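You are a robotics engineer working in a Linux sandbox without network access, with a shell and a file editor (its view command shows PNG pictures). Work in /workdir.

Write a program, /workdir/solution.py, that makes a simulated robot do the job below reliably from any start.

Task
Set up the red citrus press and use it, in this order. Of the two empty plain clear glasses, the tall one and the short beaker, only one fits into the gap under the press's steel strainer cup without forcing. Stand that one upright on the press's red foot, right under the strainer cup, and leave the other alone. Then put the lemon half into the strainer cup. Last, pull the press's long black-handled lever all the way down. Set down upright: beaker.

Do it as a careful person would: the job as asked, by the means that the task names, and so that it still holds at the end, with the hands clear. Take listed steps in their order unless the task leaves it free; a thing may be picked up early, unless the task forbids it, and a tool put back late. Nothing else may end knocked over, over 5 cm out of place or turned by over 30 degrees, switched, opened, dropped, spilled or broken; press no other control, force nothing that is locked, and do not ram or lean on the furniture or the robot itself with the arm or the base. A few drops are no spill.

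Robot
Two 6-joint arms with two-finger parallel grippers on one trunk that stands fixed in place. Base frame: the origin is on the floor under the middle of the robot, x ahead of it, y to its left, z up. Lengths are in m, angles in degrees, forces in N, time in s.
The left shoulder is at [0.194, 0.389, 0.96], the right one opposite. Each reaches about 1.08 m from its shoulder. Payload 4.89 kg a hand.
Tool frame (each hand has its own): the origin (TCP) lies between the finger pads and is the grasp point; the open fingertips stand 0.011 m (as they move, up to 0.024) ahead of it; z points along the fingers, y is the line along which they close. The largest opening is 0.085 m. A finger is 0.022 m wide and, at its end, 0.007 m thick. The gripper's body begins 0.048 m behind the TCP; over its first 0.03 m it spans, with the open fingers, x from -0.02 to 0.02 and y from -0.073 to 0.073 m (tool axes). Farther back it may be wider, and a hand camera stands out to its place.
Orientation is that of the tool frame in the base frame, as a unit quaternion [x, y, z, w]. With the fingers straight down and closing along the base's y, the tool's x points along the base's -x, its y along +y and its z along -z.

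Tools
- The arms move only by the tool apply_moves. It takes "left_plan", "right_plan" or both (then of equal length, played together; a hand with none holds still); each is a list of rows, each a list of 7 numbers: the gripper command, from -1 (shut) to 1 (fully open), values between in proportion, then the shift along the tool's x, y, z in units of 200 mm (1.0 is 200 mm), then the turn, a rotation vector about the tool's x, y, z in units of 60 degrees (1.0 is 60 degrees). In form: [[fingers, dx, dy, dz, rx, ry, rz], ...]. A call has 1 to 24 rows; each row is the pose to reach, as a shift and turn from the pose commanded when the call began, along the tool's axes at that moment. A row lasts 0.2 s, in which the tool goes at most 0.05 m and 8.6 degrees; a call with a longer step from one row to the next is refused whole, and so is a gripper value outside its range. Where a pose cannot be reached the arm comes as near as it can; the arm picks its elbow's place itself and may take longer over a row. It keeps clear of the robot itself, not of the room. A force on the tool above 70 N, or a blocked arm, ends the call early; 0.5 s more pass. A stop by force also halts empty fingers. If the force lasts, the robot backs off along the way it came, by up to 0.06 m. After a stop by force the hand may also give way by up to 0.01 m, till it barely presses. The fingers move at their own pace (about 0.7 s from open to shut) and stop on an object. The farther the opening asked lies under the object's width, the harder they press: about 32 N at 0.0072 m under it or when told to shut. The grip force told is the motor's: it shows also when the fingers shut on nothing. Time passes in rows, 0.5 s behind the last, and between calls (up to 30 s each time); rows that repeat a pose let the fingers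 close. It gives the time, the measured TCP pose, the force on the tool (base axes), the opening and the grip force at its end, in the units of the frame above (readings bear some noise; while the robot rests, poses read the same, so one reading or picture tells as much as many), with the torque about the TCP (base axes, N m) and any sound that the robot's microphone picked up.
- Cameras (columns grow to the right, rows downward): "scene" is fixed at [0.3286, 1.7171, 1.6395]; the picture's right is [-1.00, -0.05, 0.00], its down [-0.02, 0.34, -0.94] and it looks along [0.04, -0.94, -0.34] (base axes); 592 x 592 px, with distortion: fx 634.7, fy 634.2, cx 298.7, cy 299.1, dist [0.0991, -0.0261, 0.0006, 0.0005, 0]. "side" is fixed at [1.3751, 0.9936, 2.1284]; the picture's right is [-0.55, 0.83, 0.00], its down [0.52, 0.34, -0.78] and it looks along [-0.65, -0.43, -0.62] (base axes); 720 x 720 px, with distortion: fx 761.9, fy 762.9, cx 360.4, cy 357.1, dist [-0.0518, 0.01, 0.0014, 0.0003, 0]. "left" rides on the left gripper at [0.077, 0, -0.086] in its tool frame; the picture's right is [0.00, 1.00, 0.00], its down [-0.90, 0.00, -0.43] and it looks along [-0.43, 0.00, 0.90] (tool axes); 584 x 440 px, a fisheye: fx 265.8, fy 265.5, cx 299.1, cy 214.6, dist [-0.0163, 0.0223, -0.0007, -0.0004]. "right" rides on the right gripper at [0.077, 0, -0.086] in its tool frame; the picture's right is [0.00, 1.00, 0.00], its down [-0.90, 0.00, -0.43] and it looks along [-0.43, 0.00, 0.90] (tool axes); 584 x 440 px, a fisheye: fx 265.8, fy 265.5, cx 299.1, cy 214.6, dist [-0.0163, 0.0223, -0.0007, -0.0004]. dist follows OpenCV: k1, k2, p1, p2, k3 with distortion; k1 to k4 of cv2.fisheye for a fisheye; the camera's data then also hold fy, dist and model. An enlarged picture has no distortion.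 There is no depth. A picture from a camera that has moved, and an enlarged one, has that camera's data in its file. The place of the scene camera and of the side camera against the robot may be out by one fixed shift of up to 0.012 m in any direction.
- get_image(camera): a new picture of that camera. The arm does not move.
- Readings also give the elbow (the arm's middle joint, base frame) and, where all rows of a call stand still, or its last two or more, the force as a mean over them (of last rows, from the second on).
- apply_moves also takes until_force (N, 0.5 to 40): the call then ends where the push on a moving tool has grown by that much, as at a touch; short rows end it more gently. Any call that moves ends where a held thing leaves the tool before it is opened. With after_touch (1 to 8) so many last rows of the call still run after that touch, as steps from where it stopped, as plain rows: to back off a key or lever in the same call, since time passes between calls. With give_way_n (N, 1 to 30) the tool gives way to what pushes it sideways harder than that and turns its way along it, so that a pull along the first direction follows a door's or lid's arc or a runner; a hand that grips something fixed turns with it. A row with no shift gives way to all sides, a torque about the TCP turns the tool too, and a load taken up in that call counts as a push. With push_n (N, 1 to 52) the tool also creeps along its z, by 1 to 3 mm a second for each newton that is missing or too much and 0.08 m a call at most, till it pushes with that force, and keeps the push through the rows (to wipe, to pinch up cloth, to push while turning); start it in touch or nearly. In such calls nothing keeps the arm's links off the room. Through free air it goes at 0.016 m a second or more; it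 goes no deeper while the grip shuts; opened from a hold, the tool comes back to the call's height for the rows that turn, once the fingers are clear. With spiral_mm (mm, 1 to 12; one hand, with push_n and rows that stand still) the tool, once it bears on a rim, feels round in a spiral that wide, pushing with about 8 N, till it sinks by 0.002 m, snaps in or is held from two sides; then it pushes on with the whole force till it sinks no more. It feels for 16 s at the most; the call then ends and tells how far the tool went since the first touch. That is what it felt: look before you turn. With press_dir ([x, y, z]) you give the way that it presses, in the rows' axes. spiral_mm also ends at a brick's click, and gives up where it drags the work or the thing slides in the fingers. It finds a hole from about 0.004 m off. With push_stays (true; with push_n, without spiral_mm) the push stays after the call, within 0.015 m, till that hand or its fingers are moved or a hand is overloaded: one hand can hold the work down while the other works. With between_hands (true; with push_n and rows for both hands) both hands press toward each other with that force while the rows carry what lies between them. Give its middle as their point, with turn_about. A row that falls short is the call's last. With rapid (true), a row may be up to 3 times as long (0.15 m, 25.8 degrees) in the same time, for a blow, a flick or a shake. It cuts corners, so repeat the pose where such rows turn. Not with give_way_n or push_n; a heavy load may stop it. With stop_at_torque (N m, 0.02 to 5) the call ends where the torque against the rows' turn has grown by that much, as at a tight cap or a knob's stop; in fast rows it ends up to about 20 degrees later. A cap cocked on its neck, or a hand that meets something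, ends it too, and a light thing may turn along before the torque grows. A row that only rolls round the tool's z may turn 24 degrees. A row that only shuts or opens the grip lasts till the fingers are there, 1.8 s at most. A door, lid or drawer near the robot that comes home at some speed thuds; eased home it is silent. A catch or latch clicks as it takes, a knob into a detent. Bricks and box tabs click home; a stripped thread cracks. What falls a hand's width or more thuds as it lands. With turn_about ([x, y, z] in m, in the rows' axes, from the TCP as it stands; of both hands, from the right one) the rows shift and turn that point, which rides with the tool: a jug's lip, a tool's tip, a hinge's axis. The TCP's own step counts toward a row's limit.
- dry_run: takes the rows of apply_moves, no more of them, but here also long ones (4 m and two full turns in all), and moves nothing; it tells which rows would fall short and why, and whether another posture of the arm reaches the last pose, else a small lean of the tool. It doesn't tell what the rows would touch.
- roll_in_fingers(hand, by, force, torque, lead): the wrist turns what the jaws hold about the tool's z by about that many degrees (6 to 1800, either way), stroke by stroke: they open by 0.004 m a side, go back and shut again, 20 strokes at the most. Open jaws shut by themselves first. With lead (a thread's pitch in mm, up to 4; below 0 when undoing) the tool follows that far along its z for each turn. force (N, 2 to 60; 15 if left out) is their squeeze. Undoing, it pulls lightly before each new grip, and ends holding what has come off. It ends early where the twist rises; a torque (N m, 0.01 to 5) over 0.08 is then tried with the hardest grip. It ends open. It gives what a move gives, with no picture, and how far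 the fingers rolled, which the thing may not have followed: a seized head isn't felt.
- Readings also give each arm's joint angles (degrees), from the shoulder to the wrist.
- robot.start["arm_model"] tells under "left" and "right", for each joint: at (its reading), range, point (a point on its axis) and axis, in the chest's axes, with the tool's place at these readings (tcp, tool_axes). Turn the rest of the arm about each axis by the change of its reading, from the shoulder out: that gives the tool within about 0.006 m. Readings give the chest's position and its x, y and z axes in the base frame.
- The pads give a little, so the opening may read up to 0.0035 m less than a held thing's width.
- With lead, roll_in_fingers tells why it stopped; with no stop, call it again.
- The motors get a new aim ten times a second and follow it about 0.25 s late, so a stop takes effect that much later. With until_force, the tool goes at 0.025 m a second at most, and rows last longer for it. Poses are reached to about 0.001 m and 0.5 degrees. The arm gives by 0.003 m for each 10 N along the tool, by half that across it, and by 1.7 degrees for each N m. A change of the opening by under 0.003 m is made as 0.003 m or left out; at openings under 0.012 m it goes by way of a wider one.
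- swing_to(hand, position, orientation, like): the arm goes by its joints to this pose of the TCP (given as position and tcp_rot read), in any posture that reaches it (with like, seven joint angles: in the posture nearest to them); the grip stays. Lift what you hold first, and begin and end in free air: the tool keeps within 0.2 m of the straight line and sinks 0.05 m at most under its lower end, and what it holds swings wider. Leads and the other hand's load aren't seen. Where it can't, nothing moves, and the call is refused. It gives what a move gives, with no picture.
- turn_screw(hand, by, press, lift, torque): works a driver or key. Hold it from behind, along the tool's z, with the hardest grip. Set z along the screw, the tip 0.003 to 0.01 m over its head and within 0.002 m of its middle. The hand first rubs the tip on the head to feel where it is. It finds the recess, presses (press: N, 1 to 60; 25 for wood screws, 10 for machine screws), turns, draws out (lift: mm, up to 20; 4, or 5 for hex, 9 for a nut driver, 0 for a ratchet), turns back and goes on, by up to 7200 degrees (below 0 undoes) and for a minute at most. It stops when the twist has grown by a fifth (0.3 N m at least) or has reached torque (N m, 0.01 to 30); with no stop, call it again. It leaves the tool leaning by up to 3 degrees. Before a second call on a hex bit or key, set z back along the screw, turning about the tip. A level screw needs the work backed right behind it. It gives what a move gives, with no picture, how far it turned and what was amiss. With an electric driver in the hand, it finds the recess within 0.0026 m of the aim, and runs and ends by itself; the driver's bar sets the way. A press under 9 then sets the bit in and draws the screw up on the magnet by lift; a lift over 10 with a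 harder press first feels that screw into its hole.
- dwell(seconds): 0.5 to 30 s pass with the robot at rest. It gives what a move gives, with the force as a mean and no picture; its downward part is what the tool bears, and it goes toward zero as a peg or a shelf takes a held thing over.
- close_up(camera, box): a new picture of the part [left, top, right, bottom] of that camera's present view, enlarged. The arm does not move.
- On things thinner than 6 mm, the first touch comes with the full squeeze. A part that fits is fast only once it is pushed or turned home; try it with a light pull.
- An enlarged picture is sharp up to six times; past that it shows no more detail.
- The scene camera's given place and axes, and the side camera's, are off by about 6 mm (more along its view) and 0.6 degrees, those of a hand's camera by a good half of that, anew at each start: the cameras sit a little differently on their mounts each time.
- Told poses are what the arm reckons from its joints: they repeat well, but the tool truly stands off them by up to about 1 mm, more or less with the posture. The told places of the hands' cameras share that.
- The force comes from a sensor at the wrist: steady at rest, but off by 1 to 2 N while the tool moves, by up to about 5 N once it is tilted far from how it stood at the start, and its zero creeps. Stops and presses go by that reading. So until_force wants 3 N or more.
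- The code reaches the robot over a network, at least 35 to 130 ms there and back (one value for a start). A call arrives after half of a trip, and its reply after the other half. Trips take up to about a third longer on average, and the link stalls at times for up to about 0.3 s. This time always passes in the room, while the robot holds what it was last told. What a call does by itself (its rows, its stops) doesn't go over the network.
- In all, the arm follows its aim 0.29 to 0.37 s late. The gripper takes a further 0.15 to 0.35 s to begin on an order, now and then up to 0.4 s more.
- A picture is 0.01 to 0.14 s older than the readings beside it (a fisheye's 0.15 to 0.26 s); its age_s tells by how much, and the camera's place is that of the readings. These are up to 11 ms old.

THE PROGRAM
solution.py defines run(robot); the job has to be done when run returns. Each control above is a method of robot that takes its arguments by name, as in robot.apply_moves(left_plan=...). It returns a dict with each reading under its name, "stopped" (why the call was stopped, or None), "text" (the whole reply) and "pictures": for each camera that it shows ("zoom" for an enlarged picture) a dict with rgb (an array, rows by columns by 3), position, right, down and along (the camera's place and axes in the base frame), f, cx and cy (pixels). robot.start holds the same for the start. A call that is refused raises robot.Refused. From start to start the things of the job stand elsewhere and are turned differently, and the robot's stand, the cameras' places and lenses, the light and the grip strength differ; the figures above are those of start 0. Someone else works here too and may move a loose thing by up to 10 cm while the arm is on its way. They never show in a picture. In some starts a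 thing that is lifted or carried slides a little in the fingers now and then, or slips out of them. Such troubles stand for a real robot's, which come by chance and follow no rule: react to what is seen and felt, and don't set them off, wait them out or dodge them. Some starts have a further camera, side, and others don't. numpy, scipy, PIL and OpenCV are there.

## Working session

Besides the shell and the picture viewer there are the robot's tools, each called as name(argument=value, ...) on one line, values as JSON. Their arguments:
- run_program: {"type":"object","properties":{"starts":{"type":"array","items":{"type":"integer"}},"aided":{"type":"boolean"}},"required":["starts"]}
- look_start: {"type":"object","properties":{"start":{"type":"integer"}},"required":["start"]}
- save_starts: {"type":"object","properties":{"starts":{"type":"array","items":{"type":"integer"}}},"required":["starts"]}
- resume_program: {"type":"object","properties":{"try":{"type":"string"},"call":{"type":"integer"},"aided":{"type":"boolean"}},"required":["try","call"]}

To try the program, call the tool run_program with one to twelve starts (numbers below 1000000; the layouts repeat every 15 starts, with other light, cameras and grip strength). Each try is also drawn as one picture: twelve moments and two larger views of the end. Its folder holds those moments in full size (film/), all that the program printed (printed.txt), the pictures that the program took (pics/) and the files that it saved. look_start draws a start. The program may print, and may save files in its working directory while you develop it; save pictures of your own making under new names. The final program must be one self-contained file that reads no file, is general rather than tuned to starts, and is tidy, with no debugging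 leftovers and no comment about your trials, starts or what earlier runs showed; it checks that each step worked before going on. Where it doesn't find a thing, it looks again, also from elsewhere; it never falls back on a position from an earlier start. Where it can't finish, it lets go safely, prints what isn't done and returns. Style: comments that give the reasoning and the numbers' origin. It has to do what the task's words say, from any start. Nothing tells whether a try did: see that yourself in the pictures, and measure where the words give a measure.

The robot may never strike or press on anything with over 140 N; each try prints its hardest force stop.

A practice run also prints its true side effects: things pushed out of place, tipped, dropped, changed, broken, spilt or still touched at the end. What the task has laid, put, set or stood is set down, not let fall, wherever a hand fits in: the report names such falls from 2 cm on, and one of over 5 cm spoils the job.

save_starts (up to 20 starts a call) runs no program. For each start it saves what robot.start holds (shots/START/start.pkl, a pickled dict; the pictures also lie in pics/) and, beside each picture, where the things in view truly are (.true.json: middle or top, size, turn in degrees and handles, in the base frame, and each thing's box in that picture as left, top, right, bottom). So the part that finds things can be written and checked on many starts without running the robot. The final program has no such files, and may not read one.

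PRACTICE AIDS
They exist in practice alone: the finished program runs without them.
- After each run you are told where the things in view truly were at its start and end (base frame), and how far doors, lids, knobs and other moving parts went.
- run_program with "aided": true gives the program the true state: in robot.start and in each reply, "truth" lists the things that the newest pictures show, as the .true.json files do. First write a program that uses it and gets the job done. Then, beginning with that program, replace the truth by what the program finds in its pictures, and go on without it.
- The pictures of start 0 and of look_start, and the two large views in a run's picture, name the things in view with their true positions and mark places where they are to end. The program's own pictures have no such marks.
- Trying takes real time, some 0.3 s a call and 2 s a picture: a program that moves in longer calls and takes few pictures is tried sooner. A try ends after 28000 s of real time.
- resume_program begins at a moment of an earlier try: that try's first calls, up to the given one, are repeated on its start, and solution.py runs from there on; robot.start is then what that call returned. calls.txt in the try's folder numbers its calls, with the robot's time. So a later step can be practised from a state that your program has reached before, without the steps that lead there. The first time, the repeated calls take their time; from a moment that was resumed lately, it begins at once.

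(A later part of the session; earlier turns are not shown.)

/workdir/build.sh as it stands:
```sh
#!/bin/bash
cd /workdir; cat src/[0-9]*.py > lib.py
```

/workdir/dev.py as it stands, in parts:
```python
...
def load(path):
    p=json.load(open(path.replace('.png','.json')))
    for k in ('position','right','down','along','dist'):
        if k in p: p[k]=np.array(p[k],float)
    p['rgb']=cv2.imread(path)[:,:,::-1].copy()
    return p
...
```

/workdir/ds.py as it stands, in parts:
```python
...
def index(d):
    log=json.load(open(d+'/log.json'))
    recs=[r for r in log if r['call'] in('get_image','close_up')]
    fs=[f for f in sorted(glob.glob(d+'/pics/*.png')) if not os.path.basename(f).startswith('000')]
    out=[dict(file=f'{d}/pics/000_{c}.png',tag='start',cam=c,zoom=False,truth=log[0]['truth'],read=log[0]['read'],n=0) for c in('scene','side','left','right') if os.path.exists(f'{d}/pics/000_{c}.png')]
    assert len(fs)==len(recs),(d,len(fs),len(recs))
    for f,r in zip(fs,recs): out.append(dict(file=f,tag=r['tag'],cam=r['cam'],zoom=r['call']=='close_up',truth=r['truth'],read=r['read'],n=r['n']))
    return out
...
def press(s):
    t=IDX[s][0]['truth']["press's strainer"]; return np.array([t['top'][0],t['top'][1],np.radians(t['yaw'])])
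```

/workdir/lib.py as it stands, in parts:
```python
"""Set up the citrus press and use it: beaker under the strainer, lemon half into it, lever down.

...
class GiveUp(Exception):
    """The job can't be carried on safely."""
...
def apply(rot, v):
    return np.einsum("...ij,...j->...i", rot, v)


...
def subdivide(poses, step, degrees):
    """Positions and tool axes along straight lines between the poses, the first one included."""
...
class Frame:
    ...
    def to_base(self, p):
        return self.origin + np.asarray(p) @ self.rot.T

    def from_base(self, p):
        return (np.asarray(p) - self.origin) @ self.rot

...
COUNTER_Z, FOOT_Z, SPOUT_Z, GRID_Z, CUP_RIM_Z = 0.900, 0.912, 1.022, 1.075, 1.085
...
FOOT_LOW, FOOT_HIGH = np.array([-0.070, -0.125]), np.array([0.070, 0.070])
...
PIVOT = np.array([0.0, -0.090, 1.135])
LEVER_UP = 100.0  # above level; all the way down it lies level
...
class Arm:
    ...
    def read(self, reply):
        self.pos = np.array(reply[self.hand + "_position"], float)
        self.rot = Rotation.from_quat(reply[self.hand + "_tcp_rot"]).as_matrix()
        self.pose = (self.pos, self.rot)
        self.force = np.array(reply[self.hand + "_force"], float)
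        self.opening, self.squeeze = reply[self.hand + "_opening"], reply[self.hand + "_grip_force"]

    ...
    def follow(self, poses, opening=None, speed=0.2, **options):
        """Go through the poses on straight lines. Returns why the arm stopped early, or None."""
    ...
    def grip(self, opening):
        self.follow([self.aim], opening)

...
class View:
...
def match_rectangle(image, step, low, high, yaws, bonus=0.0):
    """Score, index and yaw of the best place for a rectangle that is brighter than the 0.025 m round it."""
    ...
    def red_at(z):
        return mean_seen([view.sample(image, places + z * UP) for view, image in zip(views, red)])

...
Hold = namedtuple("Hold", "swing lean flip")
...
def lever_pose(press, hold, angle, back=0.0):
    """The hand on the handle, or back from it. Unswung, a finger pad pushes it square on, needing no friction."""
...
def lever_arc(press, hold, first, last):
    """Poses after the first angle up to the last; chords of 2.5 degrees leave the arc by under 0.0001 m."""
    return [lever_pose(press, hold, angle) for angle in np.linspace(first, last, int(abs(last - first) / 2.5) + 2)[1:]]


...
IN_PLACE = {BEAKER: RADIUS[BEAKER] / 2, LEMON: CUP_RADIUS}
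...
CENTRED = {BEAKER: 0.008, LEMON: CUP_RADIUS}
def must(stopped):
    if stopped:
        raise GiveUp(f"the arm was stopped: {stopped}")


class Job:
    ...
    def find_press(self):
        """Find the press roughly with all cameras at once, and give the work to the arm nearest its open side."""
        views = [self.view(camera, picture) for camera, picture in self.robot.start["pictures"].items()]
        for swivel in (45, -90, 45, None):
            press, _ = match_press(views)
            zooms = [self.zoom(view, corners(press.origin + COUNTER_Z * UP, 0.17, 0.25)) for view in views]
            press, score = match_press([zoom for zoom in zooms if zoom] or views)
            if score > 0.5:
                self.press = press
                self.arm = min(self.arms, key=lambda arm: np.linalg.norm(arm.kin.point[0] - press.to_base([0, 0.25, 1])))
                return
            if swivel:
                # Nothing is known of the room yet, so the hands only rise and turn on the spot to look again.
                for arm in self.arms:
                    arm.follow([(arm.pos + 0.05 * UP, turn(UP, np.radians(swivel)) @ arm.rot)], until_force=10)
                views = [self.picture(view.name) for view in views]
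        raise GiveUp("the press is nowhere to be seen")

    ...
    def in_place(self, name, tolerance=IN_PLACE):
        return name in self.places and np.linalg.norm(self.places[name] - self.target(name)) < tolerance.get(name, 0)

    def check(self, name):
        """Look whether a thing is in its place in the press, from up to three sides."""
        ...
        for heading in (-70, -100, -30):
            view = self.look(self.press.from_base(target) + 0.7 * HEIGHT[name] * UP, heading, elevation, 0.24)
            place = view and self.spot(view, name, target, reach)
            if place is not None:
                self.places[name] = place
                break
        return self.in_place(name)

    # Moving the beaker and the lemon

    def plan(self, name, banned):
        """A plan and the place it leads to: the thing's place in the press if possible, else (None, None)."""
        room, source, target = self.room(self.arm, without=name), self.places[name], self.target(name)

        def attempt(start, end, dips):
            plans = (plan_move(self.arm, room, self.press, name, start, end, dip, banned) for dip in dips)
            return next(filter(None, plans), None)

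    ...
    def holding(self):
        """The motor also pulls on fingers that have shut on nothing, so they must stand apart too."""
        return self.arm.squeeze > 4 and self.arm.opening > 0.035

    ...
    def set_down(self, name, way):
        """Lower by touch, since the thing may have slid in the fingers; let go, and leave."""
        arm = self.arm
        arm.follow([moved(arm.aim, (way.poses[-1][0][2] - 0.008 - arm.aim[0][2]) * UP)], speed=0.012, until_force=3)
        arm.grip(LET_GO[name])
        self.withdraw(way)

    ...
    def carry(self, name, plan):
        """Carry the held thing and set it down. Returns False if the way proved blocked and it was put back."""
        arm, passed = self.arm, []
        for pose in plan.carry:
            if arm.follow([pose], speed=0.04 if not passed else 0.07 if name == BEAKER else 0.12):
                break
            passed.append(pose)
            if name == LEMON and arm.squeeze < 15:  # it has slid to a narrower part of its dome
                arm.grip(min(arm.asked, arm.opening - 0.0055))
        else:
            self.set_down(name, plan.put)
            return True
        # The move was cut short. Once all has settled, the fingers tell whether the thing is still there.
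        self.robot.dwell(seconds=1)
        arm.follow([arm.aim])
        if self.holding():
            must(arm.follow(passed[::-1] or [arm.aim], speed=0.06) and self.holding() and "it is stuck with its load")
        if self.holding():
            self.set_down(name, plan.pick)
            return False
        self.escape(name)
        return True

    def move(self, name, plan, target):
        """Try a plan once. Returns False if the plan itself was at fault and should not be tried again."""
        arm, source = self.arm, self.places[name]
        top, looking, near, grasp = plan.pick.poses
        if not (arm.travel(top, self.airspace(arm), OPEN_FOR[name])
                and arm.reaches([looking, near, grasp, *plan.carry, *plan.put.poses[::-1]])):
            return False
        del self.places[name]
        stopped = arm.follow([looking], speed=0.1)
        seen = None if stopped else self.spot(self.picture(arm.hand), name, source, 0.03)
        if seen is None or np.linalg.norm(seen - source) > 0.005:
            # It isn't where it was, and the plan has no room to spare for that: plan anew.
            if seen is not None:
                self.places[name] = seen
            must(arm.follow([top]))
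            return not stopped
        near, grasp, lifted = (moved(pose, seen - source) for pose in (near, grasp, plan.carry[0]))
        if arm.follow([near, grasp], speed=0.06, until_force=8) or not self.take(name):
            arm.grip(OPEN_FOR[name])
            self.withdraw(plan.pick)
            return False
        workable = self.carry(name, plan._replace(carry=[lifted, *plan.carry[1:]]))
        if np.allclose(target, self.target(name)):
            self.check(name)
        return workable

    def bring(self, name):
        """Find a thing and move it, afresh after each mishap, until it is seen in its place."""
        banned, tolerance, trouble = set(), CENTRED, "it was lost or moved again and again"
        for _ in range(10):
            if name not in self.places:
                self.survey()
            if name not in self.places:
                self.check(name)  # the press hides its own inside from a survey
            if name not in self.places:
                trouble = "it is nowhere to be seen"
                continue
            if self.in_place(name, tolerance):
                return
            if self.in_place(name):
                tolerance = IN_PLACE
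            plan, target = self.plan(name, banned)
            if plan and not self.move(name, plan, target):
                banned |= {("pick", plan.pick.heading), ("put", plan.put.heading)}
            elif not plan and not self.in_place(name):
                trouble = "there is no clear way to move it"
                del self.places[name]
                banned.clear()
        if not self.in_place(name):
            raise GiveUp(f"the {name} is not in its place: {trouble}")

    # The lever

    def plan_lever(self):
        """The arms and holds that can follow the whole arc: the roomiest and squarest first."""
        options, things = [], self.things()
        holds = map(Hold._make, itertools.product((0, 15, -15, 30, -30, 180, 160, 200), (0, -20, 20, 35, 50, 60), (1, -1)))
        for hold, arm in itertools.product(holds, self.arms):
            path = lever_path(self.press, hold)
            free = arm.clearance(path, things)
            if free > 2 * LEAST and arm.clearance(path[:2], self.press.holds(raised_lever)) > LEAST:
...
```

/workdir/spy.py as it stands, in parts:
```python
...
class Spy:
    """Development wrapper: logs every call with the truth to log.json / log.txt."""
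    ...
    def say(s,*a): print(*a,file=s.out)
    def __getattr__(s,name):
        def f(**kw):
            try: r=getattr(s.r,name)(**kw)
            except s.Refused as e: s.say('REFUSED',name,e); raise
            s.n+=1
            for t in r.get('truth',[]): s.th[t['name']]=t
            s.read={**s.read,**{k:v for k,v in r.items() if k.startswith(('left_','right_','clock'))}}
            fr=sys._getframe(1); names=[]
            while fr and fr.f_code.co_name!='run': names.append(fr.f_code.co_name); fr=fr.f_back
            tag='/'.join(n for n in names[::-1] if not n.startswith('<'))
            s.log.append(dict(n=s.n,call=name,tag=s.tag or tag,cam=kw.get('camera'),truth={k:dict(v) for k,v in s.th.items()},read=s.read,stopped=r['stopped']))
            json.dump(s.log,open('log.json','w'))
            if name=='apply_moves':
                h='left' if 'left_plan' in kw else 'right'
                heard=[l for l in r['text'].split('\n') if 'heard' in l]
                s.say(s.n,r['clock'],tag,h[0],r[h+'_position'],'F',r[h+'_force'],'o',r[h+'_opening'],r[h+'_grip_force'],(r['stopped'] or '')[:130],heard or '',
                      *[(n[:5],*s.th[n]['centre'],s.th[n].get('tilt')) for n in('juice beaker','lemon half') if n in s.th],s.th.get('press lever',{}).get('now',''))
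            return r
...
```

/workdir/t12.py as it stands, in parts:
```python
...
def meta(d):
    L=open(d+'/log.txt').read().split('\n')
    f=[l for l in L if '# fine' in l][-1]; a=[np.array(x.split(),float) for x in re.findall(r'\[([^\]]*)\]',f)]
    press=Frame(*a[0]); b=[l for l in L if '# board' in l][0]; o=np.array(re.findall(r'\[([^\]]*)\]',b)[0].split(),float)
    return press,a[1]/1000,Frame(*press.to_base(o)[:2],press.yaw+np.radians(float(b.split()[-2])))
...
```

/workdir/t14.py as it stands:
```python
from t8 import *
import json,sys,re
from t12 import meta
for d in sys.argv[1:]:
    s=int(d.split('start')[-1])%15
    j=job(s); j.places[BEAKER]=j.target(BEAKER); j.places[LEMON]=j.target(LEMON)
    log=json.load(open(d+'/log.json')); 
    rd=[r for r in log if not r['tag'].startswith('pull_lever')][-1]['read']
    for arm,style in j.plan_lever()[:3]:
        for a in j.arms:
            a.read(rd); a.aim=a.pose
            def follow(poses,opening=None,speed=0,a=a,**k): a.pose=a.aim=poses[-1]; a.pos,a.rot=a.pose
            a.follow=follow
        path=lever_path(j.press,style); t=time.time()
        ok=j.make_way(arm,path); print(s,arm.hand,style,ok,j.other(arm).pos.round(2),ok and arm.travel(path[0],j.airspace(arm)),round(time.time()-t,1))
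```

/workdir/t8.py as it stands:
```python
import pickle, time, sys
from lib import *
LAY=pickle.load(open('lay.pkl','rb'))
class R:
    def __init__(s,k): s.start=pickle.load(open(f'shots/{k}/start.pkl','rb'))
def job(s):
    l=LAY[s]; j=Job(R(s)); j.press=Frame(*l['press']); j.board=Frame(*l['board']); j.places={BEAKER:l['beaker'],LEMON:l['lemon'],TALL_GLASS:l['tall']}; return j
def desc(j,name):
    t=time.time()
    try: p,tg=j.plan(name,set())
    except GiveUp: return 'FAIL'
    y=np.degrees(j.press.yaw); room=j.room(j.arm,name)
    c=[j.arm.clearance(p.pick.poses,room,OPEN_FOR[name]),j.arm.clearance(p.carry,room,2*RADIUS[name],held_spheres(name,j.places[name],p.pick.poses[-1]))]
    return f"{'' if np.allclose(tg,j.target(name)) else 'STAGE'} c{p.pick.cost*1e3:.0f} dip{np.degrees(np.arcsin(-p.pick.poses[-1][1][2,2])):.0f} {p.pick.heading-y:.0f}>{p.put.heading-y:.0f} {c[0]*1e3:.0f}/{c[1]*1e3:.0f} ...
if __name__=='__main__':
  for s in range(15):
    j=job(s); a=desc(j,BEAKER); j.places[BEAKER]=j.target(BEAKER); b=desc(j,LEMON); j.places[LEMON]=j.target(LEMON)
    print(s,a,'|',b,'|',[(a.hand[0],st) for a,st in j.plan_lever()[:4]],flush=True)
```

```bash
cd /workdir && python3 - <<'E'
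p='src/60_job.py'; s=open(p).read()
old=s[s.index("        self.robot.dwell(seconds=1)\n"):s.index("    def move(self")]
new='''        arm.read(self.robot.dwell(seconds=1))
        stopped = self.holding() and arm.follow(passed[::-1] or [arm.aim], speed=0.06)
        if not self.holding():
            self.escape(name)
            return True
        must(stopped)
        self.set_down(name, plan.pick)
        return False

'''
s=s.replace(old,new)
old=s[s.index("    def bring(self"):s.index("    # The lever\n")]
new='''    def bring(self, name):
        """Find a thing and move it, afresh after each mishap, until it is seen in its place."""
        banned, tolerance, trouble = set(), CENTRED, "it was lost or moved again and again"
        for _ in range(10):
            self.find(name)
            if self.in_place(name, tolerance):
                return
            if self.in_place(name):
                tolerance = IN_PLACE
            plan, target = self.plan(name, banned)
            if plan and not self.move(name, plan, target):
                banned |= {("pick", plan.pick.heading), ("put", plan.put.heading)}
            elif not plan and not self.in_place(name):
                trouble = "there is no clear way to move it"
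                del self.places[name]  # a fresh look may show more room
                banned.clear()
        if not self.in_place(name):
            raise GiveUp(f"the {name} is not in its place: {trouble}")

'''
s=s.replace(old,new)
s=s.replace('''    # Moving the beaker and the lemon
''','''    def find(self, name):
        """Look over the counter and into the press, which hides its inside from afar; if need be, twice."""
        for _ in range(2):
            if name not in self.places:
                self.survey()
            if name not in self.places:
                self.check(name)
        if name not in self.places:
            raise GiveUp(f"the {name} is nowhere to be seen")

    # Moving the beaker and the lemon
''')
open(p,'w').write(s)
E
./build.sh; awk 'length>120 {print FNR": "$0}' lib.py
cat > devsol.py <<'E'
import sys; sys.path.insert(0,'/workdir')
import numpy as np, lib, traceback, os
from spy import Spy
np.set_printoptions(precision=4,suppress=True,linewidth=200)
def run(robot0):
    robot=Spy(robot0); say=lambda *a: robot.say('   #',*[round(float(x),3) if isinstance(x,(float,np.floating)) else x for x in a])
    Base=lib.Job
    class J(Base):
        def scores(s,*a): r=Base.scores(s,*a); s.last=r.max(); return r
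        def spot(s,view,name,near,reach): r=Base.spot(s,view,name,near,reach); say('spot',name,r,s.last); return r
        def find_press(s): Base.find_press(s); say('coarse',s.press.origin,s.press.yaw)
        def measure_press(s): Base.measure_press(s); say('fine',np.array([*s.press.origin[:2],s.press.yaw]),s.mount*1000)
        def survey(s):
            Base.survey(s); T={'beaker':'juice beaker'}
            say('board',s.board and s.press.from_base(s.board.origin),s.board and np.degrees(s.board.yaw-s.press.yaw),1)
            say('survey',*[(n[:4],p.round(3).tolist(),T.get(n,n) in robot.th and round(1e3*float(np.linalg.norm(p[:2]-robot.th[T.get(n,n)]['centre'][:2])),1)) for n,p in s.places.items()])
        def plan(s,name,banned): p,t=Base.plan(s,name,banned); say('plan',name,p and (p.pick.heading,p.put.heading,len(p.carry)),t); return p,t
        def move(s,*a): r=Base.move(s,*a); say('move',r); return r
        def escape(s,name): say('LOST',name); Base.escape(s,name)
        def make_way(s,arm,path): r=Base.make_way(s,arm,path); r or say('noway'); return r
        def work_lever(s,arm,hold): r=Base.work_lever(s,arm,hold); say('lever',arm.hand,tuple(hold),r); return r
    lib.Job=J
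    if os.path.exists('/workdir/inject.py'):
        import inject; inject.apply(lib,robot,say)
    try: lib.run(robot)
    except Exception as e: robot.say(traceback.format_exc()); print('CRASH',repr(e))
E
cp devsol.py solution.py
cat > rep.py <<'E'
"""Short report of a run's logs: python3 rep.py 015 [starts]"""
import sys,glob,re,json,numpy as np
for d in sorted(glob.glob(f'/workdir/runs/{sys.argv[1]}_start*'),key=lambda d:int(d.split('start')[-1])):
    s=int(d.split('start')[-1])
    if sys.argv[2:] and str(s) not in sys.argv[2:]: continue
    L=open(d+'/log.txt').read().split('\n'); N=[l[5:] for l in L if l.startswith('   #')]; J=json.load(open(d+'/log.json'))
    f=lambda l,k=-1: float(l.split()[k]); out=[f'{s}({s%15})']
    for l in N:
        if l.startswith('survey'): out.append('S['+','.join(f'{a[0]}{b}' for a,b in re.findall(r"\('(\w+)', \[[^\]]*\], ([\w.]+)\)",l))+']')
        elif l.startswith('spot'): out.append(l[5]+('?' if 'None' in l else '')+f'{f(l):.2f}'[1:])
        elif l.startswith('move') : out.append('|' if 'True' in l else 'BAN')
        elif l.startswith(('LOST','noway','INJ')): out.append(l.upper())
        elif l.startswith('plan') and 'None' in l: out.append('NOPLAN')
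        elif l.startswith('lever'): out.append(l[6:].replace(' ',''))
    T=J[-1]['truth']; c=np.array(T["press's strainer"]['top'][:2])
    out+=['off %.0f/%.0f'%tuple(1e3*np.linalg.norm(T[n]['centre'][:2]-c) for n in('juice beaker','lemon half'))]
    out+=['S%.0f'%max(max(r['read'].get(h+'_grip_force',0) for h in('left','right')) for r in J)]
    out+=['F%.0f'%max(max(r['read'].get(h+'_force',[0,0,0])[2] for h in('left','right')) for r in J)]
    out+=['min%.1f'%min(r['truth']['press lever']['now'] for r in J)]
    out+=[l[:80] for l in L if l.startswith('REFUSED')]
    print(*out)
E
sed -i 's/    except GiveUp: return .FAIL./    except GiveUp: return "FAIL"\n    if not p: return "FAIL"/; s/(a.hand\[0\],st)/(a.hand[0],tuple(st))/' t8.py; python3 t8.py; python3 t14.py runs/022_start37 runs/021_start[14]
```

```text
391:         outer, outer_radii = np.concatenate([hand_centres, centres[:, -8:]], 1), np.concatenate([hand[:, 3], radii[-8:]])
554:     score, index, yaw = match_rectangle(red_at(FOOT_Z), step, FOOT_LOW - PIVOT[:2], FOOT_HIGH - PIVOT[:2], yaws, column / 2)
825:     return [lever_pose(press, hold, LEVER_UP, 0.1), lever_pose(press, hold, LEVER_UP), *lever_arc(press, hold, LEVER_UP, -4)]
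934:                 self.arm = min(self.arms, key=lambda arm: np.linalg.norm(arm.kin.point[0] - press.to_base([0, 0.25, 1])))
1205:         holds = map(Hold._make, itertools.product((0, 15, -15, 30, -30, 180, 160, 200), (0, -20, 20, 35, 50, 60), (1, -1)))
1301:         print("Done: the beaker stands under the strainer, the lemon half is in it, and the lever went all the way down.")
0  c0 dip32 -85>-85 14/8 n4 0.9s |  c0 dip70 -125>-125 11/16 n4 0.2s | [('l', (-15, 60, 1)), ('l', (-30, 60, 1)), ('l', (15, 50, 1)), ('l', (0, 50, 1))]
1  c0 dip32 -120>-120 11/8 n4 0.8s |  c0 dip70 -80>-80 11/22 n4 0.2s | [('r', (0, 0, 1)), ('r', (0, -20, 1)), ('r', (15, 0, 1)), ('r', (15, -20, 1))]
2  c0 dip32 -90>-90 14/8 n4 0.8s |  c0 dip70 -140>-140 11/14 n4 0.2s | [('l', (-15, 0, 1)), ('r', (15, -20, 1)), ('r', (30, 0, 1)), ('r', (30, -20, 1))]
3  c0 dip32 -120>-120 15/8 n4 0.8s |  c0 dip70 -80>-80 11/22 n4 0.2s | [('l', (-15, 0, 1)), ('r', (15, -20, 1)), ('r', (30, 0, 1)), ('r', (30, -20, 1))]
4  c0 dip32 -40>-40 15/8 n4 0.8s |  c0 dip70 -110>-110 11/22 n4 0.2s | [('l', (0, -20, 1)), ('l', (-15, 0, 1)), ('r', (15, -20, 1)), ('r', (0, -20, 1))]
5  c0 dip32 -80>-80 15/8 n4 0.9s |  c0 dip70 -120>-120 11/22 n4 0.3s | [('r', (0, -20, 1)), ('r', (15, -20, 1)), ('r', (15, 0, 1)), ('r', (0, 0, 1))]
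6  c0 dip32 -20>-20 15/8 n4 0.9s |  c0 dip70 -120>-120 11/20 n4 0.3s | [('r', (0, -20, 1)), ('r', (15, -20, 1)), ('r', (30, 0, 1)), ('r', (30, -20, 1))]
7 STAGE c0 dip55 -145>-145 24/8 n4 2.6s |  c0 dip70 -125>-125 11/15 n4 0.3s | [('r', (0, 0, 1)), ('r', (0, -20, 1)), ('r', (15, 0, 1)), ('r', (15, -20, 1))]
8  c0 dip32 -110>-110 15/8 n4 0.9s |  c0 dip70 -110>-110 11/22 n4 0.3s | [('r', (0, -20, 1)), ('r', (15, -20, 1)), ('r', (15, 0, 1)), ('r', (0, 0, 1))]
9  c0 dip32 -60>-60 15/8 n4 0.9s |  c0 dip55 -30>-30 11/21 n4 0.4s | [('r', (0, 0, 1)), ('r', (0, -20, 1)), ('r', (15, 0, 1)), ('r', (15, -20, 1))]
10  c0 dip32 -30>-30 11/8 n4 0.9s |  c0 dip70 -120>-120 11/22 n4 0.2s | [('r', (0, -20, 1)), ('r', (15, -20, 1)), ('r', (15, 0, 1)), ('r', (0, 0, 1))]
11  c0 dip32 -10>-10 10/8 n4 0.9s |  c0 dip70 -110>-110 11/22 n4 0.3s | [('r', (0, -20, 1)), ('r', (15, -20, 1)), ('r', (30, 0, 1)), ('l', (-15, 20, 1))]
12  c0 dip32 -20>-20 14/8 n4 0.9s |  c0 dip70 -120>-120 11/22 n4 0.3s | [('r', (0, -20, 1)), ('r', (15, -20, 1)), ('r', (15, 0, 1)), ('r', (0, 0, 1))]
13  c0 dip32 -60>-60 15/8 n4 0.9s |  c0 dip70 -120>-120 11/22 n4 0.3s | [('r', (0, -20, 1)), ('r', (15, -20, 1)), ('r', (15, 0, 1)), ('r', (0, 0, 1))]
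14 STAGE c0 dip55 -30>-30 16/8 n4 2.7s |  c0 dip70 -110>-110 11/22 n4 0.3s | [('r', (0, 0, 1)), ('r', (0, -20, 1)), ('r', (15, 0, 1)), ('r', (15, -20, 1))]
7 right Hold(swing=0, lean=0, flip=1) True [0.17 0.23 1.47] True 0.5
7 right Hold(swing=0, lean=-20, flip=1) True [0.27 0.34 1.47] True 0.2
7 right Hold(swing=15, lean=0, flip=1) True [0.17 0.23 1.47] True 0.4
1 right Hold(swing=0, lean=0, flip=1) True [0.31 0.21 1.25] True 0.1
1 right Hold(swing=0, lean=-20, flip=1) True [0.31 0.21 1.25] True 0.4
1 right Hold(swing=15, lean=0, flip=1) True [0.31 0.21 1.25] True 0.2
4 left Hold(swing=0, lean=-20, flip=1) True [ 0.37 -0.31  1.25] True 0.6
4 left Hold(swing=-15, lean=0, flip=1) True [ 0.51 -0.28  1.23] True 0.2
4 right Hold(swing=15, lean=-20, flip=1) True [0.37 0.31 1.25] True 0.3
```

```bash
cd /workdir && python3 - <<'E'
def sub(p,*pairs):
    s=open(p).read()
    for a,b in pairs:
        assert a in s,a
        s=s.replace(a,b)
    open(p,'w').write(s)
sub('src/30_arm.py',('''        outer, outer_radii = np.concatenate([hand_centres, centres[:, -8:]], 1), np.concatenate([hand[:, 3], radii[-8:]])
        to_robot = (own(outer) - outer_radii).min(1) - 0.02
''','''        outer = np.concatenate([hand_centres, centres[:, -8:]], 1)
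        to_robot = (own(outer) - np.concatenate([hand[:, 3], radii[-8:]])).min(1) - 0.02
'''))
sub('src/40_vision.py',('''    score, index, yaw = match_rectangle(red_at(FOOT_Z), step, FOOT_LOW - PIVOT[:2], FOOT_HIGH - PIVOT[:2], yaws, column / 2)
''','''    low, high = FOOT_LOW - PIVOT[:2], FOOT_HIGH - PIVOT[:2]  # the foot, as it lies round the column
    score, index, yaw = match_rectangle(red_at(FOOT_Z), step, low, high, yaws, column / 2)
'''))
sub('src/50_plan.py',('''    return [lever_pose(press, hold, LEVER_UP, 0.1), lever_pose(press, hold, LEVER_UP), *lever_arc(press, hold, LEVER_UP, -4)]
''','''    way_in = [lever_pose(press, hold, LEVER_UP, back) for back in (0.1, 0.0)]
    return way_in + lever_arc(press, hold, LEVER_UP, -4)
'''))
sub('src/60_job.py',('''                self.press = press
                self.arm = min(self.arms, key=lambda arm: np.linalg.norm(arm.kin.point[0] - press.to_base([0, 0.25, 1])))
''','''                self.press, open_side = press, press.to_base([0, 0.25, COUNTER_Z])
                self.arm = min(self.arms, key=lambda arm: np.linalg.norm(arm.kin.point[0] - open_side))
'''),('''        holds = map(Hold._make, itertools.product((0, 15, -15, 30, -30, 180, 160, 200), (0, -20, 20, 35, 50, 60), (1, -1)))
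        for hold, arm in itertools.product(holds, self.arms):
''','''        swings, leans = (0, 15, -15, 30, -30, 180, 160, 200), (0, -20, 20, 35, 50, 60)
        for hold, arm in itertools.product(map(Hold._make, itertools.product(swings, leans, (1, -1))), self.arms):
'''),('''"Done: the beaker stands under the strainer, the lemon half is in it, and the lever went all the way down."''','''"Done: the beaker and the lemon half are in place, and the lever went all the way down."'''))
E
./build.sh; awk 'length>120 {print FNR": "$0}' lib.py
```

```text
(no output)
```

run_program(starts=[24], aided=true)

```text
start 24: the program ran to its end; ended at 181 s after 126 calls; force stops 0; side effects: none; picture: runs/025_start24/film.png
truly, at the start (base frame, m): juice beaker middle [0.809, 0.105, 0.943], turned -110.0 degrees; foot of the press top [0.7, -0.09, 0.912], turned 0.0 degrees; lemon half middle [1.031, 0.326, 0.94], turned -18.0 degrees; press's strainer top [0.7, -0.09, 1.075], turned 0.0 degrees; press lever middle [0.7, -0.201, 1.298], turned to 100.0 degrees (shut 100.0, open 0.0); syrup pump middle [0.865, -0.101, 1.094], slid to -0.0 (shut 0.0, open 0.013)
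truly, at the end (base frame, m): juice beaker middle [0.7, -0.09, 0.955], turned -110.0 degrees; foot of the press top [0.7, -0.09, 0.912], turned 0.0 degrees; lemon half middle [0.696, -0.088, 1.092], turned -14.0 degrees; press's strainer top [0.7, -0.09, 1.075], turned 0.0 degrees; press lever middle [0.7, -0.201, 1.298], turned to 100.0 degrees (shut 100.0, open 0.0); syrup pump middle [0.865, -0.101, 1.094], slid to -0.0 (shut 0.0, open 0.013)
truly, parts that move: press lever turns from 100 (shut) to 0 (open) degrees: 100 at the start, -0 to 100 on the way, 100 at the end; syrup pump slides from 0 (shut) to 13 (open) mm: -0 at the start, -0 to -0 on the way, -0 at the end; top bar drawer unit drawer slides from 0 (shut) to 475 (open) mm: 0 at the start, 0 to 0 on the way, 0 at the end; second bar drawer unit drawer slides from 0 (shut) to 475 (open) mm: 0 at the start, 0 to 0 on the way, 0 at the end
Done: the beaker and the lemon half are in place, and the lever went all the way down.
```

```bash
cd /workdir && python3 rep.py 025
```

```text
24(9) l.99 S[l3.2,b2.2,tFalse] b.63 b.62 | l.94 S[b0.8,l3.3,t5.1] l.74 l.85 | b.60 right(0,0,1)True off 0/4 S20 F37 min-0.0
```

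View /workdir/runs/025_start24/film.png

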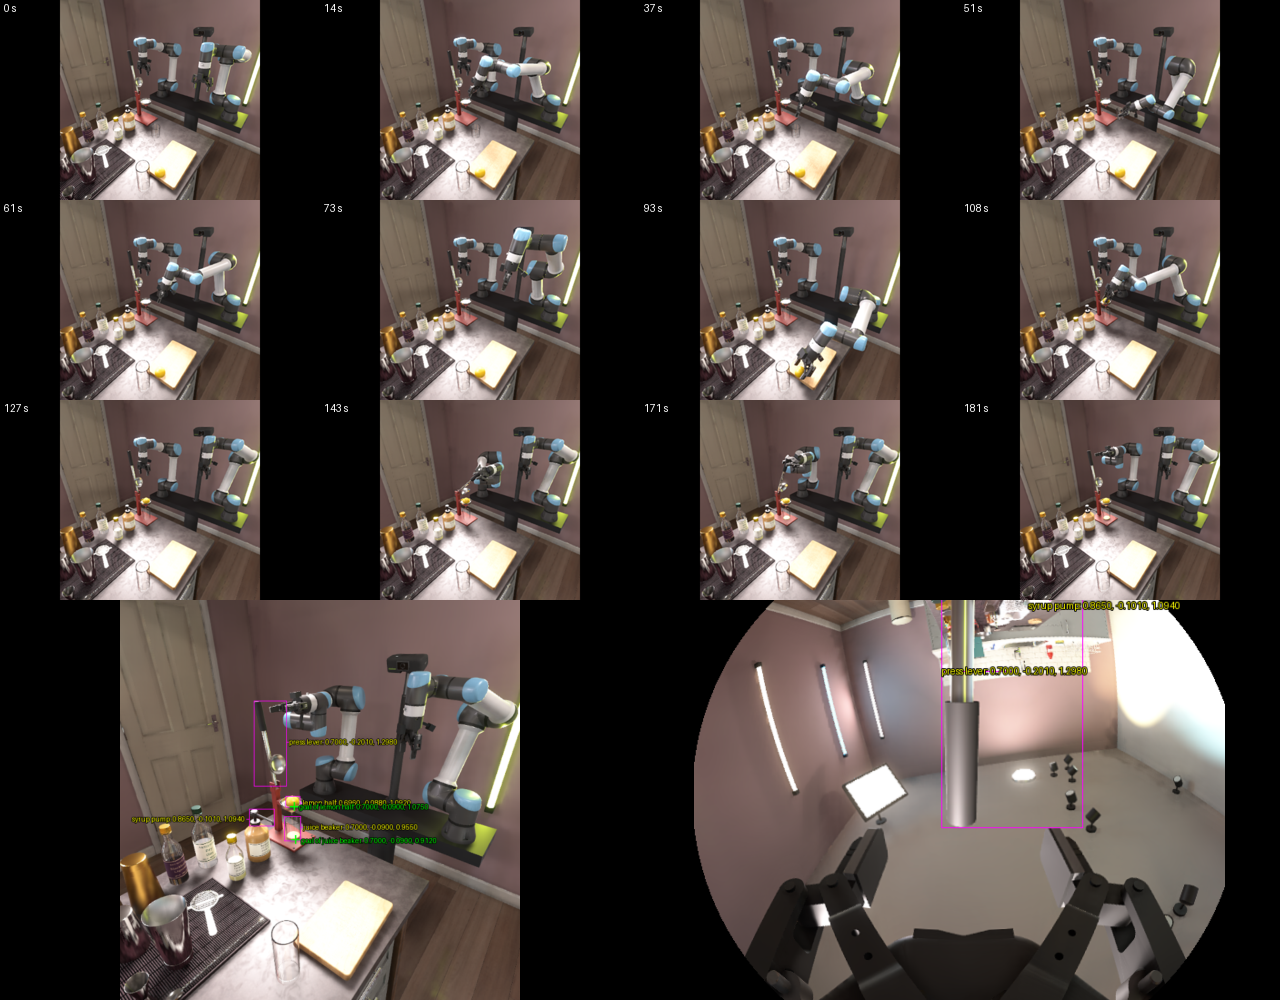

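```bash
cd /workdir && cat > inject.py <<'E'
import os, numpy as np
def apply(lib,robot,say):
    n=int(os.getcwd().split('start')[-1]); mode,k=n//1500,n%15
    J=lib.Job; st={'on':True}
    if mode in(1,2):   # beaker set down off centre
        a=np.radians(n*77%360); d=(0.012 if mode==1 else 0.022)*np.array([np.cos(a),np.sin(a),0])
        T,SD=J.target,J.set_down
        def target(s,name): return T(s,name)+(d if name==lib.BEAKER and st['on'] else 0)
        def set_down(s,name,way):
            SD(s,name,way)
            if name==lib.BEAKER and way.poses[-1][0][2]>0.955 and np.linalg.norm((way.poses[-1][0]-T(s,name))[:2])<0.04 and st['on']:
                st['on']=False; say('INJ',d.round(3)); s.check(name)
        J.target,J.set_down=target,set_down
    if mode in(3,4,5,6,7):   # thing let go on the way
        name,leg,part={3:(lib.BEAKER,1,.6),4:(lib.BEAKER,2,.7),5:(lib.LEMON,2,.6),6:(lib.LEMON,3,.9),7:(lib.BEAKER,1,.5)}[mode]
        C=J.carry
        def carry(s,nm,plan):
            if nm!=name or not st['on']: return C(s,nm,plan)
            st['on']=False; F=s.arm.follow
            def follow(poses,*a,**kw):
                if poses[0] is plan.carry[leg]:
                    del s.arm.follow
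                    p,r=lib.subdivide([s.arm.aim,poses[0]],0.002,1); i=int(len(p)*part)
                    F([(p[i],r[i])],*a,**kw); say('INJ drop')
                    if mode==7: raise lib.GiveUp('test')
                    s.arm.grip(0.072 if name==lib.BEAKER else 0.062); return 'the held thing left the tool'
                return F(poses,*a,**kw)
            s.arm.follow=follow
            return C(s,nm,plan)
        J.carry=carry
    if mode: robot.start['pictures'].pop('side',None)
E
python3 -c "
for m,k in ((1,1),(1,7),(2,4),(2,12),(3,2),(4,5),(5,3),(6,6),(7,8)): print(m*1500+k,end=', ')"
```

```text
1501, 1507, 3004, 3012, 4502, 6005, 7503, 9006, 10508, 
```

run_program(starts=[1501,1507,3004,3012,4502,6005,7503,9006,10508], aided=true)

```text
start 1501: the program ran to its end; ended at 477 s after 408 calls; force stops 0; side effects: none; picture: runs/026_start1501/film.png
truly, at the start (base frame, m): juice beaker middle [0.662, 0.078, 0.943], turned 159.0 degrees; foot of the press top [0.7, -0.09, 0.912], turned 0.0 degrees; lemon half middle [0.893, 0.403, 0.94], turned 91.0 degrees; press's strainer top [0.7, -0.09, 1.075], turned 0.0 degrees; press lever middle [0.7, -0.201, 1.298], turned to 100.0 degrees (shut 100.0, open 0.0); syrup pump middle [0.865, -0.101, 1.094], slid to -0.0 (shut 0.0, open 0.013)
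truly, at the end (base frame, m): juice beaker middle [0.695, -0.12, 0.955], turned 178.0 degrees; foot of the press top [0.7, -0.09, 0.912], turned 0.0 degrees; lemon half middle [0.893, 0.403, 0.94], turned 91.0 degrees; press's strainer top [0.7, -0.09, 1.075], turned 0.0 degrees; press lever middle [0.7, -0.201, 1.298], turned to 100.0 degrees (shut 100.0, open 0.0); syrup pump middle [0.865, -0.101, 1.094], slid to -0.0 (shut 0.0, open 0.013); wooden board middle [0.852, 0.335, 0.911], turned 3.0 degrees
truly, parts that move: press lever turns from 100 (shut) to 0 (open) degrees: 100 at the start, 100 to 100 on the way, 100 at the end; syrup pump slides from 0 (shut) to 13 (open) mm: -0 at the start, -0 to -0 on the way, -0 at the end; top bar drawer unit drawer slides from 0 (shut) to 475 (open) mm: 0 at the start, 0 to 0 on the way, 0 at the end
Not done: stand the beaker under the strainer; put the lemon half into the strainer; pull the lever down (the beaker is not in its place: there is no clear way to move it).

start 1507: the program ran to its end; ended at 331 s after 224 calls; force stops 0; side effects: none; picture: runs/026_start1507/film.png
truly, at the start (base frame, m): juice beaker middle [0.363, 0.561, 0.943], turned 179.0 degrees; foot of the press top [0.523, 0.396, 0.912], turned 45.0 degrees; lemon half middle [0.286, 0.803, 0.94], turned 57.0 degrees; press's strainer top [0.523, 0.396, 1.075], turned 45.0 degrees; press lever middle [0.601, 0.318, 1.298], turned to 100.0 degrees (shut 100.0, open 0.0)
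truly, at the end (base frame, m): juice beaker middle [0.523, 0.398, 0.955], turned 180.0 degrees; foot of the press top [0.523, 0.396, 0.912], turned 45.0 degrees; lemon half middle [0.522, 0.399, 1.093], turned 57.0 degrees; press's strainer top [0.523, 0.396, 1.075], turned 45.0 degrees; press lever middle [0.601, 0.318, 1.298], turned to 100.0 degrees (shut 100.0, open 0.0); syrup pump middle [0.648, 0.505, 1.094], slid to -0.0 (shut 0.0, open 0.013)
truly, parts that move: press lever turns from 100 (shut) to 0 (open) degrees: 100 at the start, -0 to 100 on the way, 100 at the end; syrup pump slides from 0 (shut) to 13 (open) mm: -0 at the start, -0 to -0 on the way, -0 at the end; second bar drawer unit drawer slides from 0 (shut) to 475 (open) mm: 0 at the start, 0 to 0 on the way, 0 at the end
Done: the beaker and the lemon half are in place, and the lever went all the way down.

start 3004: the program ran to its end; ended at 211 s after 143 calls; force stops 0; side effects: none; picture: runs/026_start3004/film.png
truly, at the start (base frame, m): juice beaker middle [0.853, 0.213, 0.943], turned -144.0 degrees; foot of the press top [0.7, 0.01, 0.912], turned 0.0 degrees; lemon half middle [0.821, 0.374, 0.94], turned 14.0 degrees; press's strainer top [0.7, 0.01, 1.075], turned 0.0 degrees; press lever middle [0.7, -0.101, 1.298], turned to 100.0 degrees (shut 100.0, open 0.0)
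truly, at the end (base frame, m): juice beaker middle [0.7, 0.009, 0.955], turned -144.0 degrees; foot of the press top [0.7, 0.01, 0.912], turned 0.0 degrees; lemon half middle [0.701, 0.012, 1.092], turned 14.0 degrees; press's strainer top [0.7, 0.01, 1.075], turned 0.0 degrees; press lever middle [0.7, -0.101, 1.298], turned to 100.0 degrees (shut 100.0, open 0.0); syrup pump middle [0.865, -0.001, 1.094], slid to -0.0 (shut 0.0, open 0.013)
truly, parts that move: press lever turns from 100 (shut) to 0 (open) degrees: 100 at the start, 0 to 100 on the way, 100 at the end; syrup pump slides from 0 (shut) to 13 (open) mm: -0 at the start, -0 to -0 on the way, -0 at the end
Done: the beaker and the lemon half are in place, and the lever went all the way down.

start 3012: the program ran to its end; ended at 270 s after 190 calls; force stops 0; side effects: none; picture: runs/026_start3012/film.png
truly, at the start (base frame, m): juice beaker middle [0.699, 0.211, 0.943], turned 93.0 degrees; foot of the press top [0.7, -0.04, 0.912], turned 0.0 degrees; lemon half middle [0.752, 0.332, 0.94], turned 164.0 degrees; press's strainer top [0.7, -0.04, 1.075], turned 0.0 degrees; press lever middle [0.7, -0.151, 1.298], turned to 100.0 degrees (shut 100.0, open 0.0); wooden board middle [0.688, 0.385, 0.911], turned 3.0 degrees; syrup pump middle [0.865, -0.051, 1.094], slid to -0.0 (shut 0.0, open 0.013)
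truly, at the end (base frame, m): juice beaker middle [0.699, -0.039, 0.955], turned 91.0 degrees; foot of the press top [0.7, -0.04, 0.912], turned 0.0 degrees; lemon half middle [0.701, -0.038, 1.092], turned 164.0 degrees; press's strainer top [0.7, -0.04, 1.075], turned 0.0 degrees; press lever middle [0.7, -0.151, 1.298], turned to 100.0 degrees (shut 100.0, open 0.0); syrup pump middle [0.865, -0.051, 1.094], slid to -0.0 (shut 0.0, open 0.013)
truly, parts that move: press lever turns from 100 (shut) to 0 (open) degrees: 100 at the start, -0 to 100 on the way, 100 at the end; syrup pump slides from 0 (shut) to 13 (open) mm: -0 at the start, -0 to -0 on the way, -0 at the end; top bar drawer unit drawer slides from 0 (shut) to 475 (open) mm: 0 at the start, 0 to 0 on the way, 0 at the end; second bar drawer unit drawer slides from 0 (shut) to 475 (open) mm: 0 at the start, 0 to 0 on the way, 0 at the end
Done: the beaker and the lemon half are in place, and the lever went all the way down.

start 4502: the program ran to its end; ended at 237 s after 171 calls; force stops 0; side effects: none; picture: runs/026_start4502/film.png
truly, at the start (base frame, m): juice beaker middle [0.829, 0.139, 0.943], turned 98.0 degrees; foot of the press top [0.65, 0.01, 0.912], turned 0.0 degrees; lemon half middle [0.75, 0.398, 0.94], turned -31.0 degrees; press's strainer top [0.65, 0.01, 1.075], turned 0.0 degrees; press lever middle [0.65, -0.101, 1.298], turned to 100.0 degrees (shut 100.0, open 0.0); wooden board middle [0.75, 0.398, 0.911], turned 3.0 degrees; syrup pump middle [0.815, -0.001, 1.094], slid to -0.0 (shut 0.0, open 0.013)
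truly, at the end (base frame, m): juice beaker middle [0.65, 0.011, 0.955], turned 86.0 degrees; foot of the press top [0.65, 0.01, 0.912], turned 0.0 degrees; lemon half middle [0.651, 0.012, 1.092], turned -31.0 degrees; press's strainer top [0.65, 0.01, 1.075], turned 0.0 degrees; press lever middle [0.65, -0.101, 1.298], turned to 100.0 degrees (shut 100.0, open 0.0); syrup pump middle [0.815, -0.001, 1.094], slid to -0.0 (shut 0.0, open 0.013)
truly, parts that move: press lever turns from 100 (shut) to 0 (open) degrees: 100 at the start, -0 to 100 on the way, 100 at the end; syrup pump slides from 0 (shut) to 13 (open) mm: -0 at the start, -0 to -0 on the way, -0 at the end
Done: the beaker and the lemon half are in place, and the lever went all the way down.

start 6005: the program ran to its end; ended at 232 s after 183 calls; force stops 0; side effects: none; picture: runs/026_start6005/film.png
truly, at the start (base frame, m): juice beaker middle [0.852, 0.072, 0.943], turned 65.0 degrees; foot of the press top [0.7, -0.04, 0.912], turned 0.0 degrees; lemon half middle [0.786, 0.334, 0.94], turned -60.0 degrees; press's strainer top [0.7, -0.04, 1.075], turned 0.0 degrees; press lever middle [0.7, -0.151, 1.298], turned to 100.0 degrees (shut 100.0, open 0.0); syrup pump middle [0.865, -0.051, 1.094], slid to -0.0 (shut 0.0, open 0.013)
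truly, at the end (base frame, m): juice beaker middle [0.699, -0.041, 0.955], turned 69.0 degrees; foot of the press top [0.7, -0.04, 0.912], turned 0.0 degrees; lemon half middle [0.7, -0.038, 1.092], turned -59.0 degrees; press's strainer top [0.7, -0.04, 1.075], turned 0.0 degrees; press lever middle [0.7, -0.151, 1.298], turned to 100.0 degrees (shut 100.0, open 0.0); syrup pump middle [0.865, -0.051, 1.094], slid to -0.0 (shut 0.0, open 0.013)
truly, parts that move: press lever turns from 100 (shut) to 0 (open) degrees: 100 at the start, -0 to 100 on the way, 100 at the end; syrup pump slides from 0 (shut) to 13 (open) mm: -0 at the start, -0 to -0 on the way, -0 at the end
Done: the beaker and the lemon half are in place, and the lever went all the way down.

start 7503: the program ran to its end; ended at 255 s after 198 calls; force stops 0; side effects: none; picture: runs/026_start7503/film.png
truly, at the start (base frame, m): juice beaker middle [0.748, 0.181, 0.943], turned -13.0 degrees; foot of the press top [0.65, 0.01, 0.912], turned 0.0 degrees; lemon half middle [0.88, 0.448, 0.94], turned 108.0 degrees; press's strainer top [0.65, 0.01, 1.075], turned 0.0 degrees; press lever middle [0.65, -0.101, 1.298], turned to 100.0 degrees (shut 100.0, open 0.0); syrup pump middle [0.815, -0.001, 1.094], slid to -0.0 (shut 0.0, open 0.013)
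truly, at the end (base frame, m): juice beaker middle [0.65, 0.01, 0.955], turned -18.0 degrees; foot of the press top [0.65, 0.01, 0.912], turned 0.0 degrees; lemon half middle [0.651, 0.01, 1.092], turned 107.0 degrees; press's strainer top [0.65, 0.01, 1.075], turned 0.0 degrees; press lever middle [0.65, -0.101, 1.298], turned to 100.0 degrees (shut 100.0, open 0.0); syrup pump middle [0.815, -0.001, 1.094], slid to -0.0 (shut 0.0, open 0.013)
truly, parts that move: press lever turns from 100 (shut) to 0 (open) degrees: 100 at the start, -0 to 100 on the way, 100 at the end; syrup pump slides from 0 (shut) to 13 (open) mm: -0 at the start, -0 to -0 on the way, -0 at the end; top bar drawer unit drawer slides from 0 (shut) to 475 (open) mm: 0 at the start, 0 to 0 on the way, 0 at the end; second bar drawer unit drawer slides from 0 (shut) to 475 (open) mm: 0 at the start, 0 to 0 on the way, 0 at the end
Done: the beaker and the lemon half are in place, and the lever went all the way down.

start 9006: the program ran to its end; ended at 176 s after 136 calls; force stops 0; side effects: none; picture: runs/026_start9006/film.png
truly, at the start (base frame, m): juice beaker middle [0.751, 0.088, 0.943], turned 46.0 degrees; foot of the press top [0.65, -0.04, 0.912], turned 0.0 degrees; lemon half middle [0.815, 0.242, 0.94], turned 67.0 degrees; press's strainer top [0.65, -0.04, 1.075], turned 0.0 degrees; press lever middle [0.65, -0.151, 1.298], turned to 100.0 degrees (shut 100.0, open 0.0); wooden board middle [0.75, 0.284, 0.911], turned 3.0 degrees; syrup pump middle [0.815, -0.051, 1.094], slid to -0.0 (shut 0.0, open 0.013)
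truly, at the end (base frame, m): juice beaker middle [0.652, -0.04, 0.955], turned 50.0 degrees; foot of the press top [0.65, -0.04, 0.912], turned 0.0 degrees; lemon half middle [0.652, -0.03, 1.092], turned 70.0 degrees; press's strainer top [0.65, -0.04, 1.075], turned 0.0 degrees; press lever middle [0.65, -0.151, 1.298], turned to 100.0 degrees (shut 100.0, open 0.0); syrup pump middle [0.815, -0.051, 1.094], slid to -0.0 (shut 0.0, open 0.013)
truly, parts that move: press lever turns from 100 (shut) to 0 (open) degrees: 100 at the start, 0 to 100 on the way, 100 at the end; syrup pump slides from 0 (shut) to 13 (open) mm: -0 at the start, -0 to -0 on the way, -0 at the end
Done: the beaker and the lemon half are in place, and the lever went all the way down.

start 10508: the program ran to its end; ended at 61 s after 58 calls; force stops 0; side effects: none; picture: runs/026_start10508/film.png
truly, at the start (base frame, m): juice beaker middle [0.777, 0.04, 0.943], turned 10.0 degrees; foot of the press top [0.65, -0.09, 0.912], turned 0.0 degrees; lemon half middle [0.82, 0.355, 0.94], turned 73.0 degrees; press's strainer top [0.65, -0.09, 1.075], turned 0.0 degrees; press lever middle [0.65, -0.201, 1.298], turned to 100.0 degrees (shut 100.0, open 0.0); syrup pump middle [0.815, -0.101, 1.094], slid to -0.0 (shut 0.0, open 0.013); wooden board middle [0.75, 0.389, 0.911], turned 3.0 degrees; sugar syrup bottle middle [0.815, -0.12, 0.981], turned 180.0 degrees
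truly, at the end (base frame, m): juice beaker middle [0.733, 0.03, 0.943], turned 10.0 degrees; foot of the press top [0.65, -0.09, 0.912], turned 0.0 degrees; lemon half middle [0.82, 0.355, 0.94], turned 73.0 degrees; press's strainer top [0.65, -0.09, 1.075], turned 0.0 degrees; press lever middle [0.65, -0.201, 1.298], turned to 100.0 degrees (shut 100.0, open 0.0); sugar syrup bottle middle [0.815, -0.12, 0.981], turned 180.0 degrees; syrup pump middle [0.815, -0.101, 1.094], slid to -0.0 (shut 0.0, open 0.013); lemon juice bottle middle [0.94, -0.09, 0.986], turned 170.0 degrees; lid middle [0.94, -0.09, 1.066], turned 170.0 degrees; wooden board middle [0.75, 0.389, 0.911], turned 3.0 degrees; top bar drawer unit drawer middle [0.955, 0.205, 0.777], slid to 0.0 (shut 0.0, open 0.475); tall glass middle [0.96, 0.354, 0.975], turned 0.0 degrees; coil strainer middle [1.099, -0.022, 0.916], turned 68.0 degrees; gin bottle middle [0.965, -0.235, 1.021], turned 175.0 degrees; second bar drawer unit drawer middle [0.955, 0.205, 0.634], slid to 0.0 (shut 0.0, open 0.475); lid middle [0.965, -0.235, 1.136], turned 175.0 degrees
truly, parts that move: press lever turns from 100 (shut) to 0 (open) degrees: 100 at the start, 100 to 100 on the way, 100 at the end; syrup pump slides from 0 (shut) to 13 (open) mm: -0 at the start, -0 to -0 on the way, -0 at the end; top bar drawer unit drawer slides from 0 (shut) to 475 (open) mm: 0 at the start, 0 to 0 on the way, 0 at the end; second bar drawer unit drawer slides from 0 (shut) to 475 (open) mm: 0 at the start, 0 to 0 on the way, 0 at the end
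Not done: stand the beaker under the strainer; put the lemon half into the strainer; pull the lever down (test).
```

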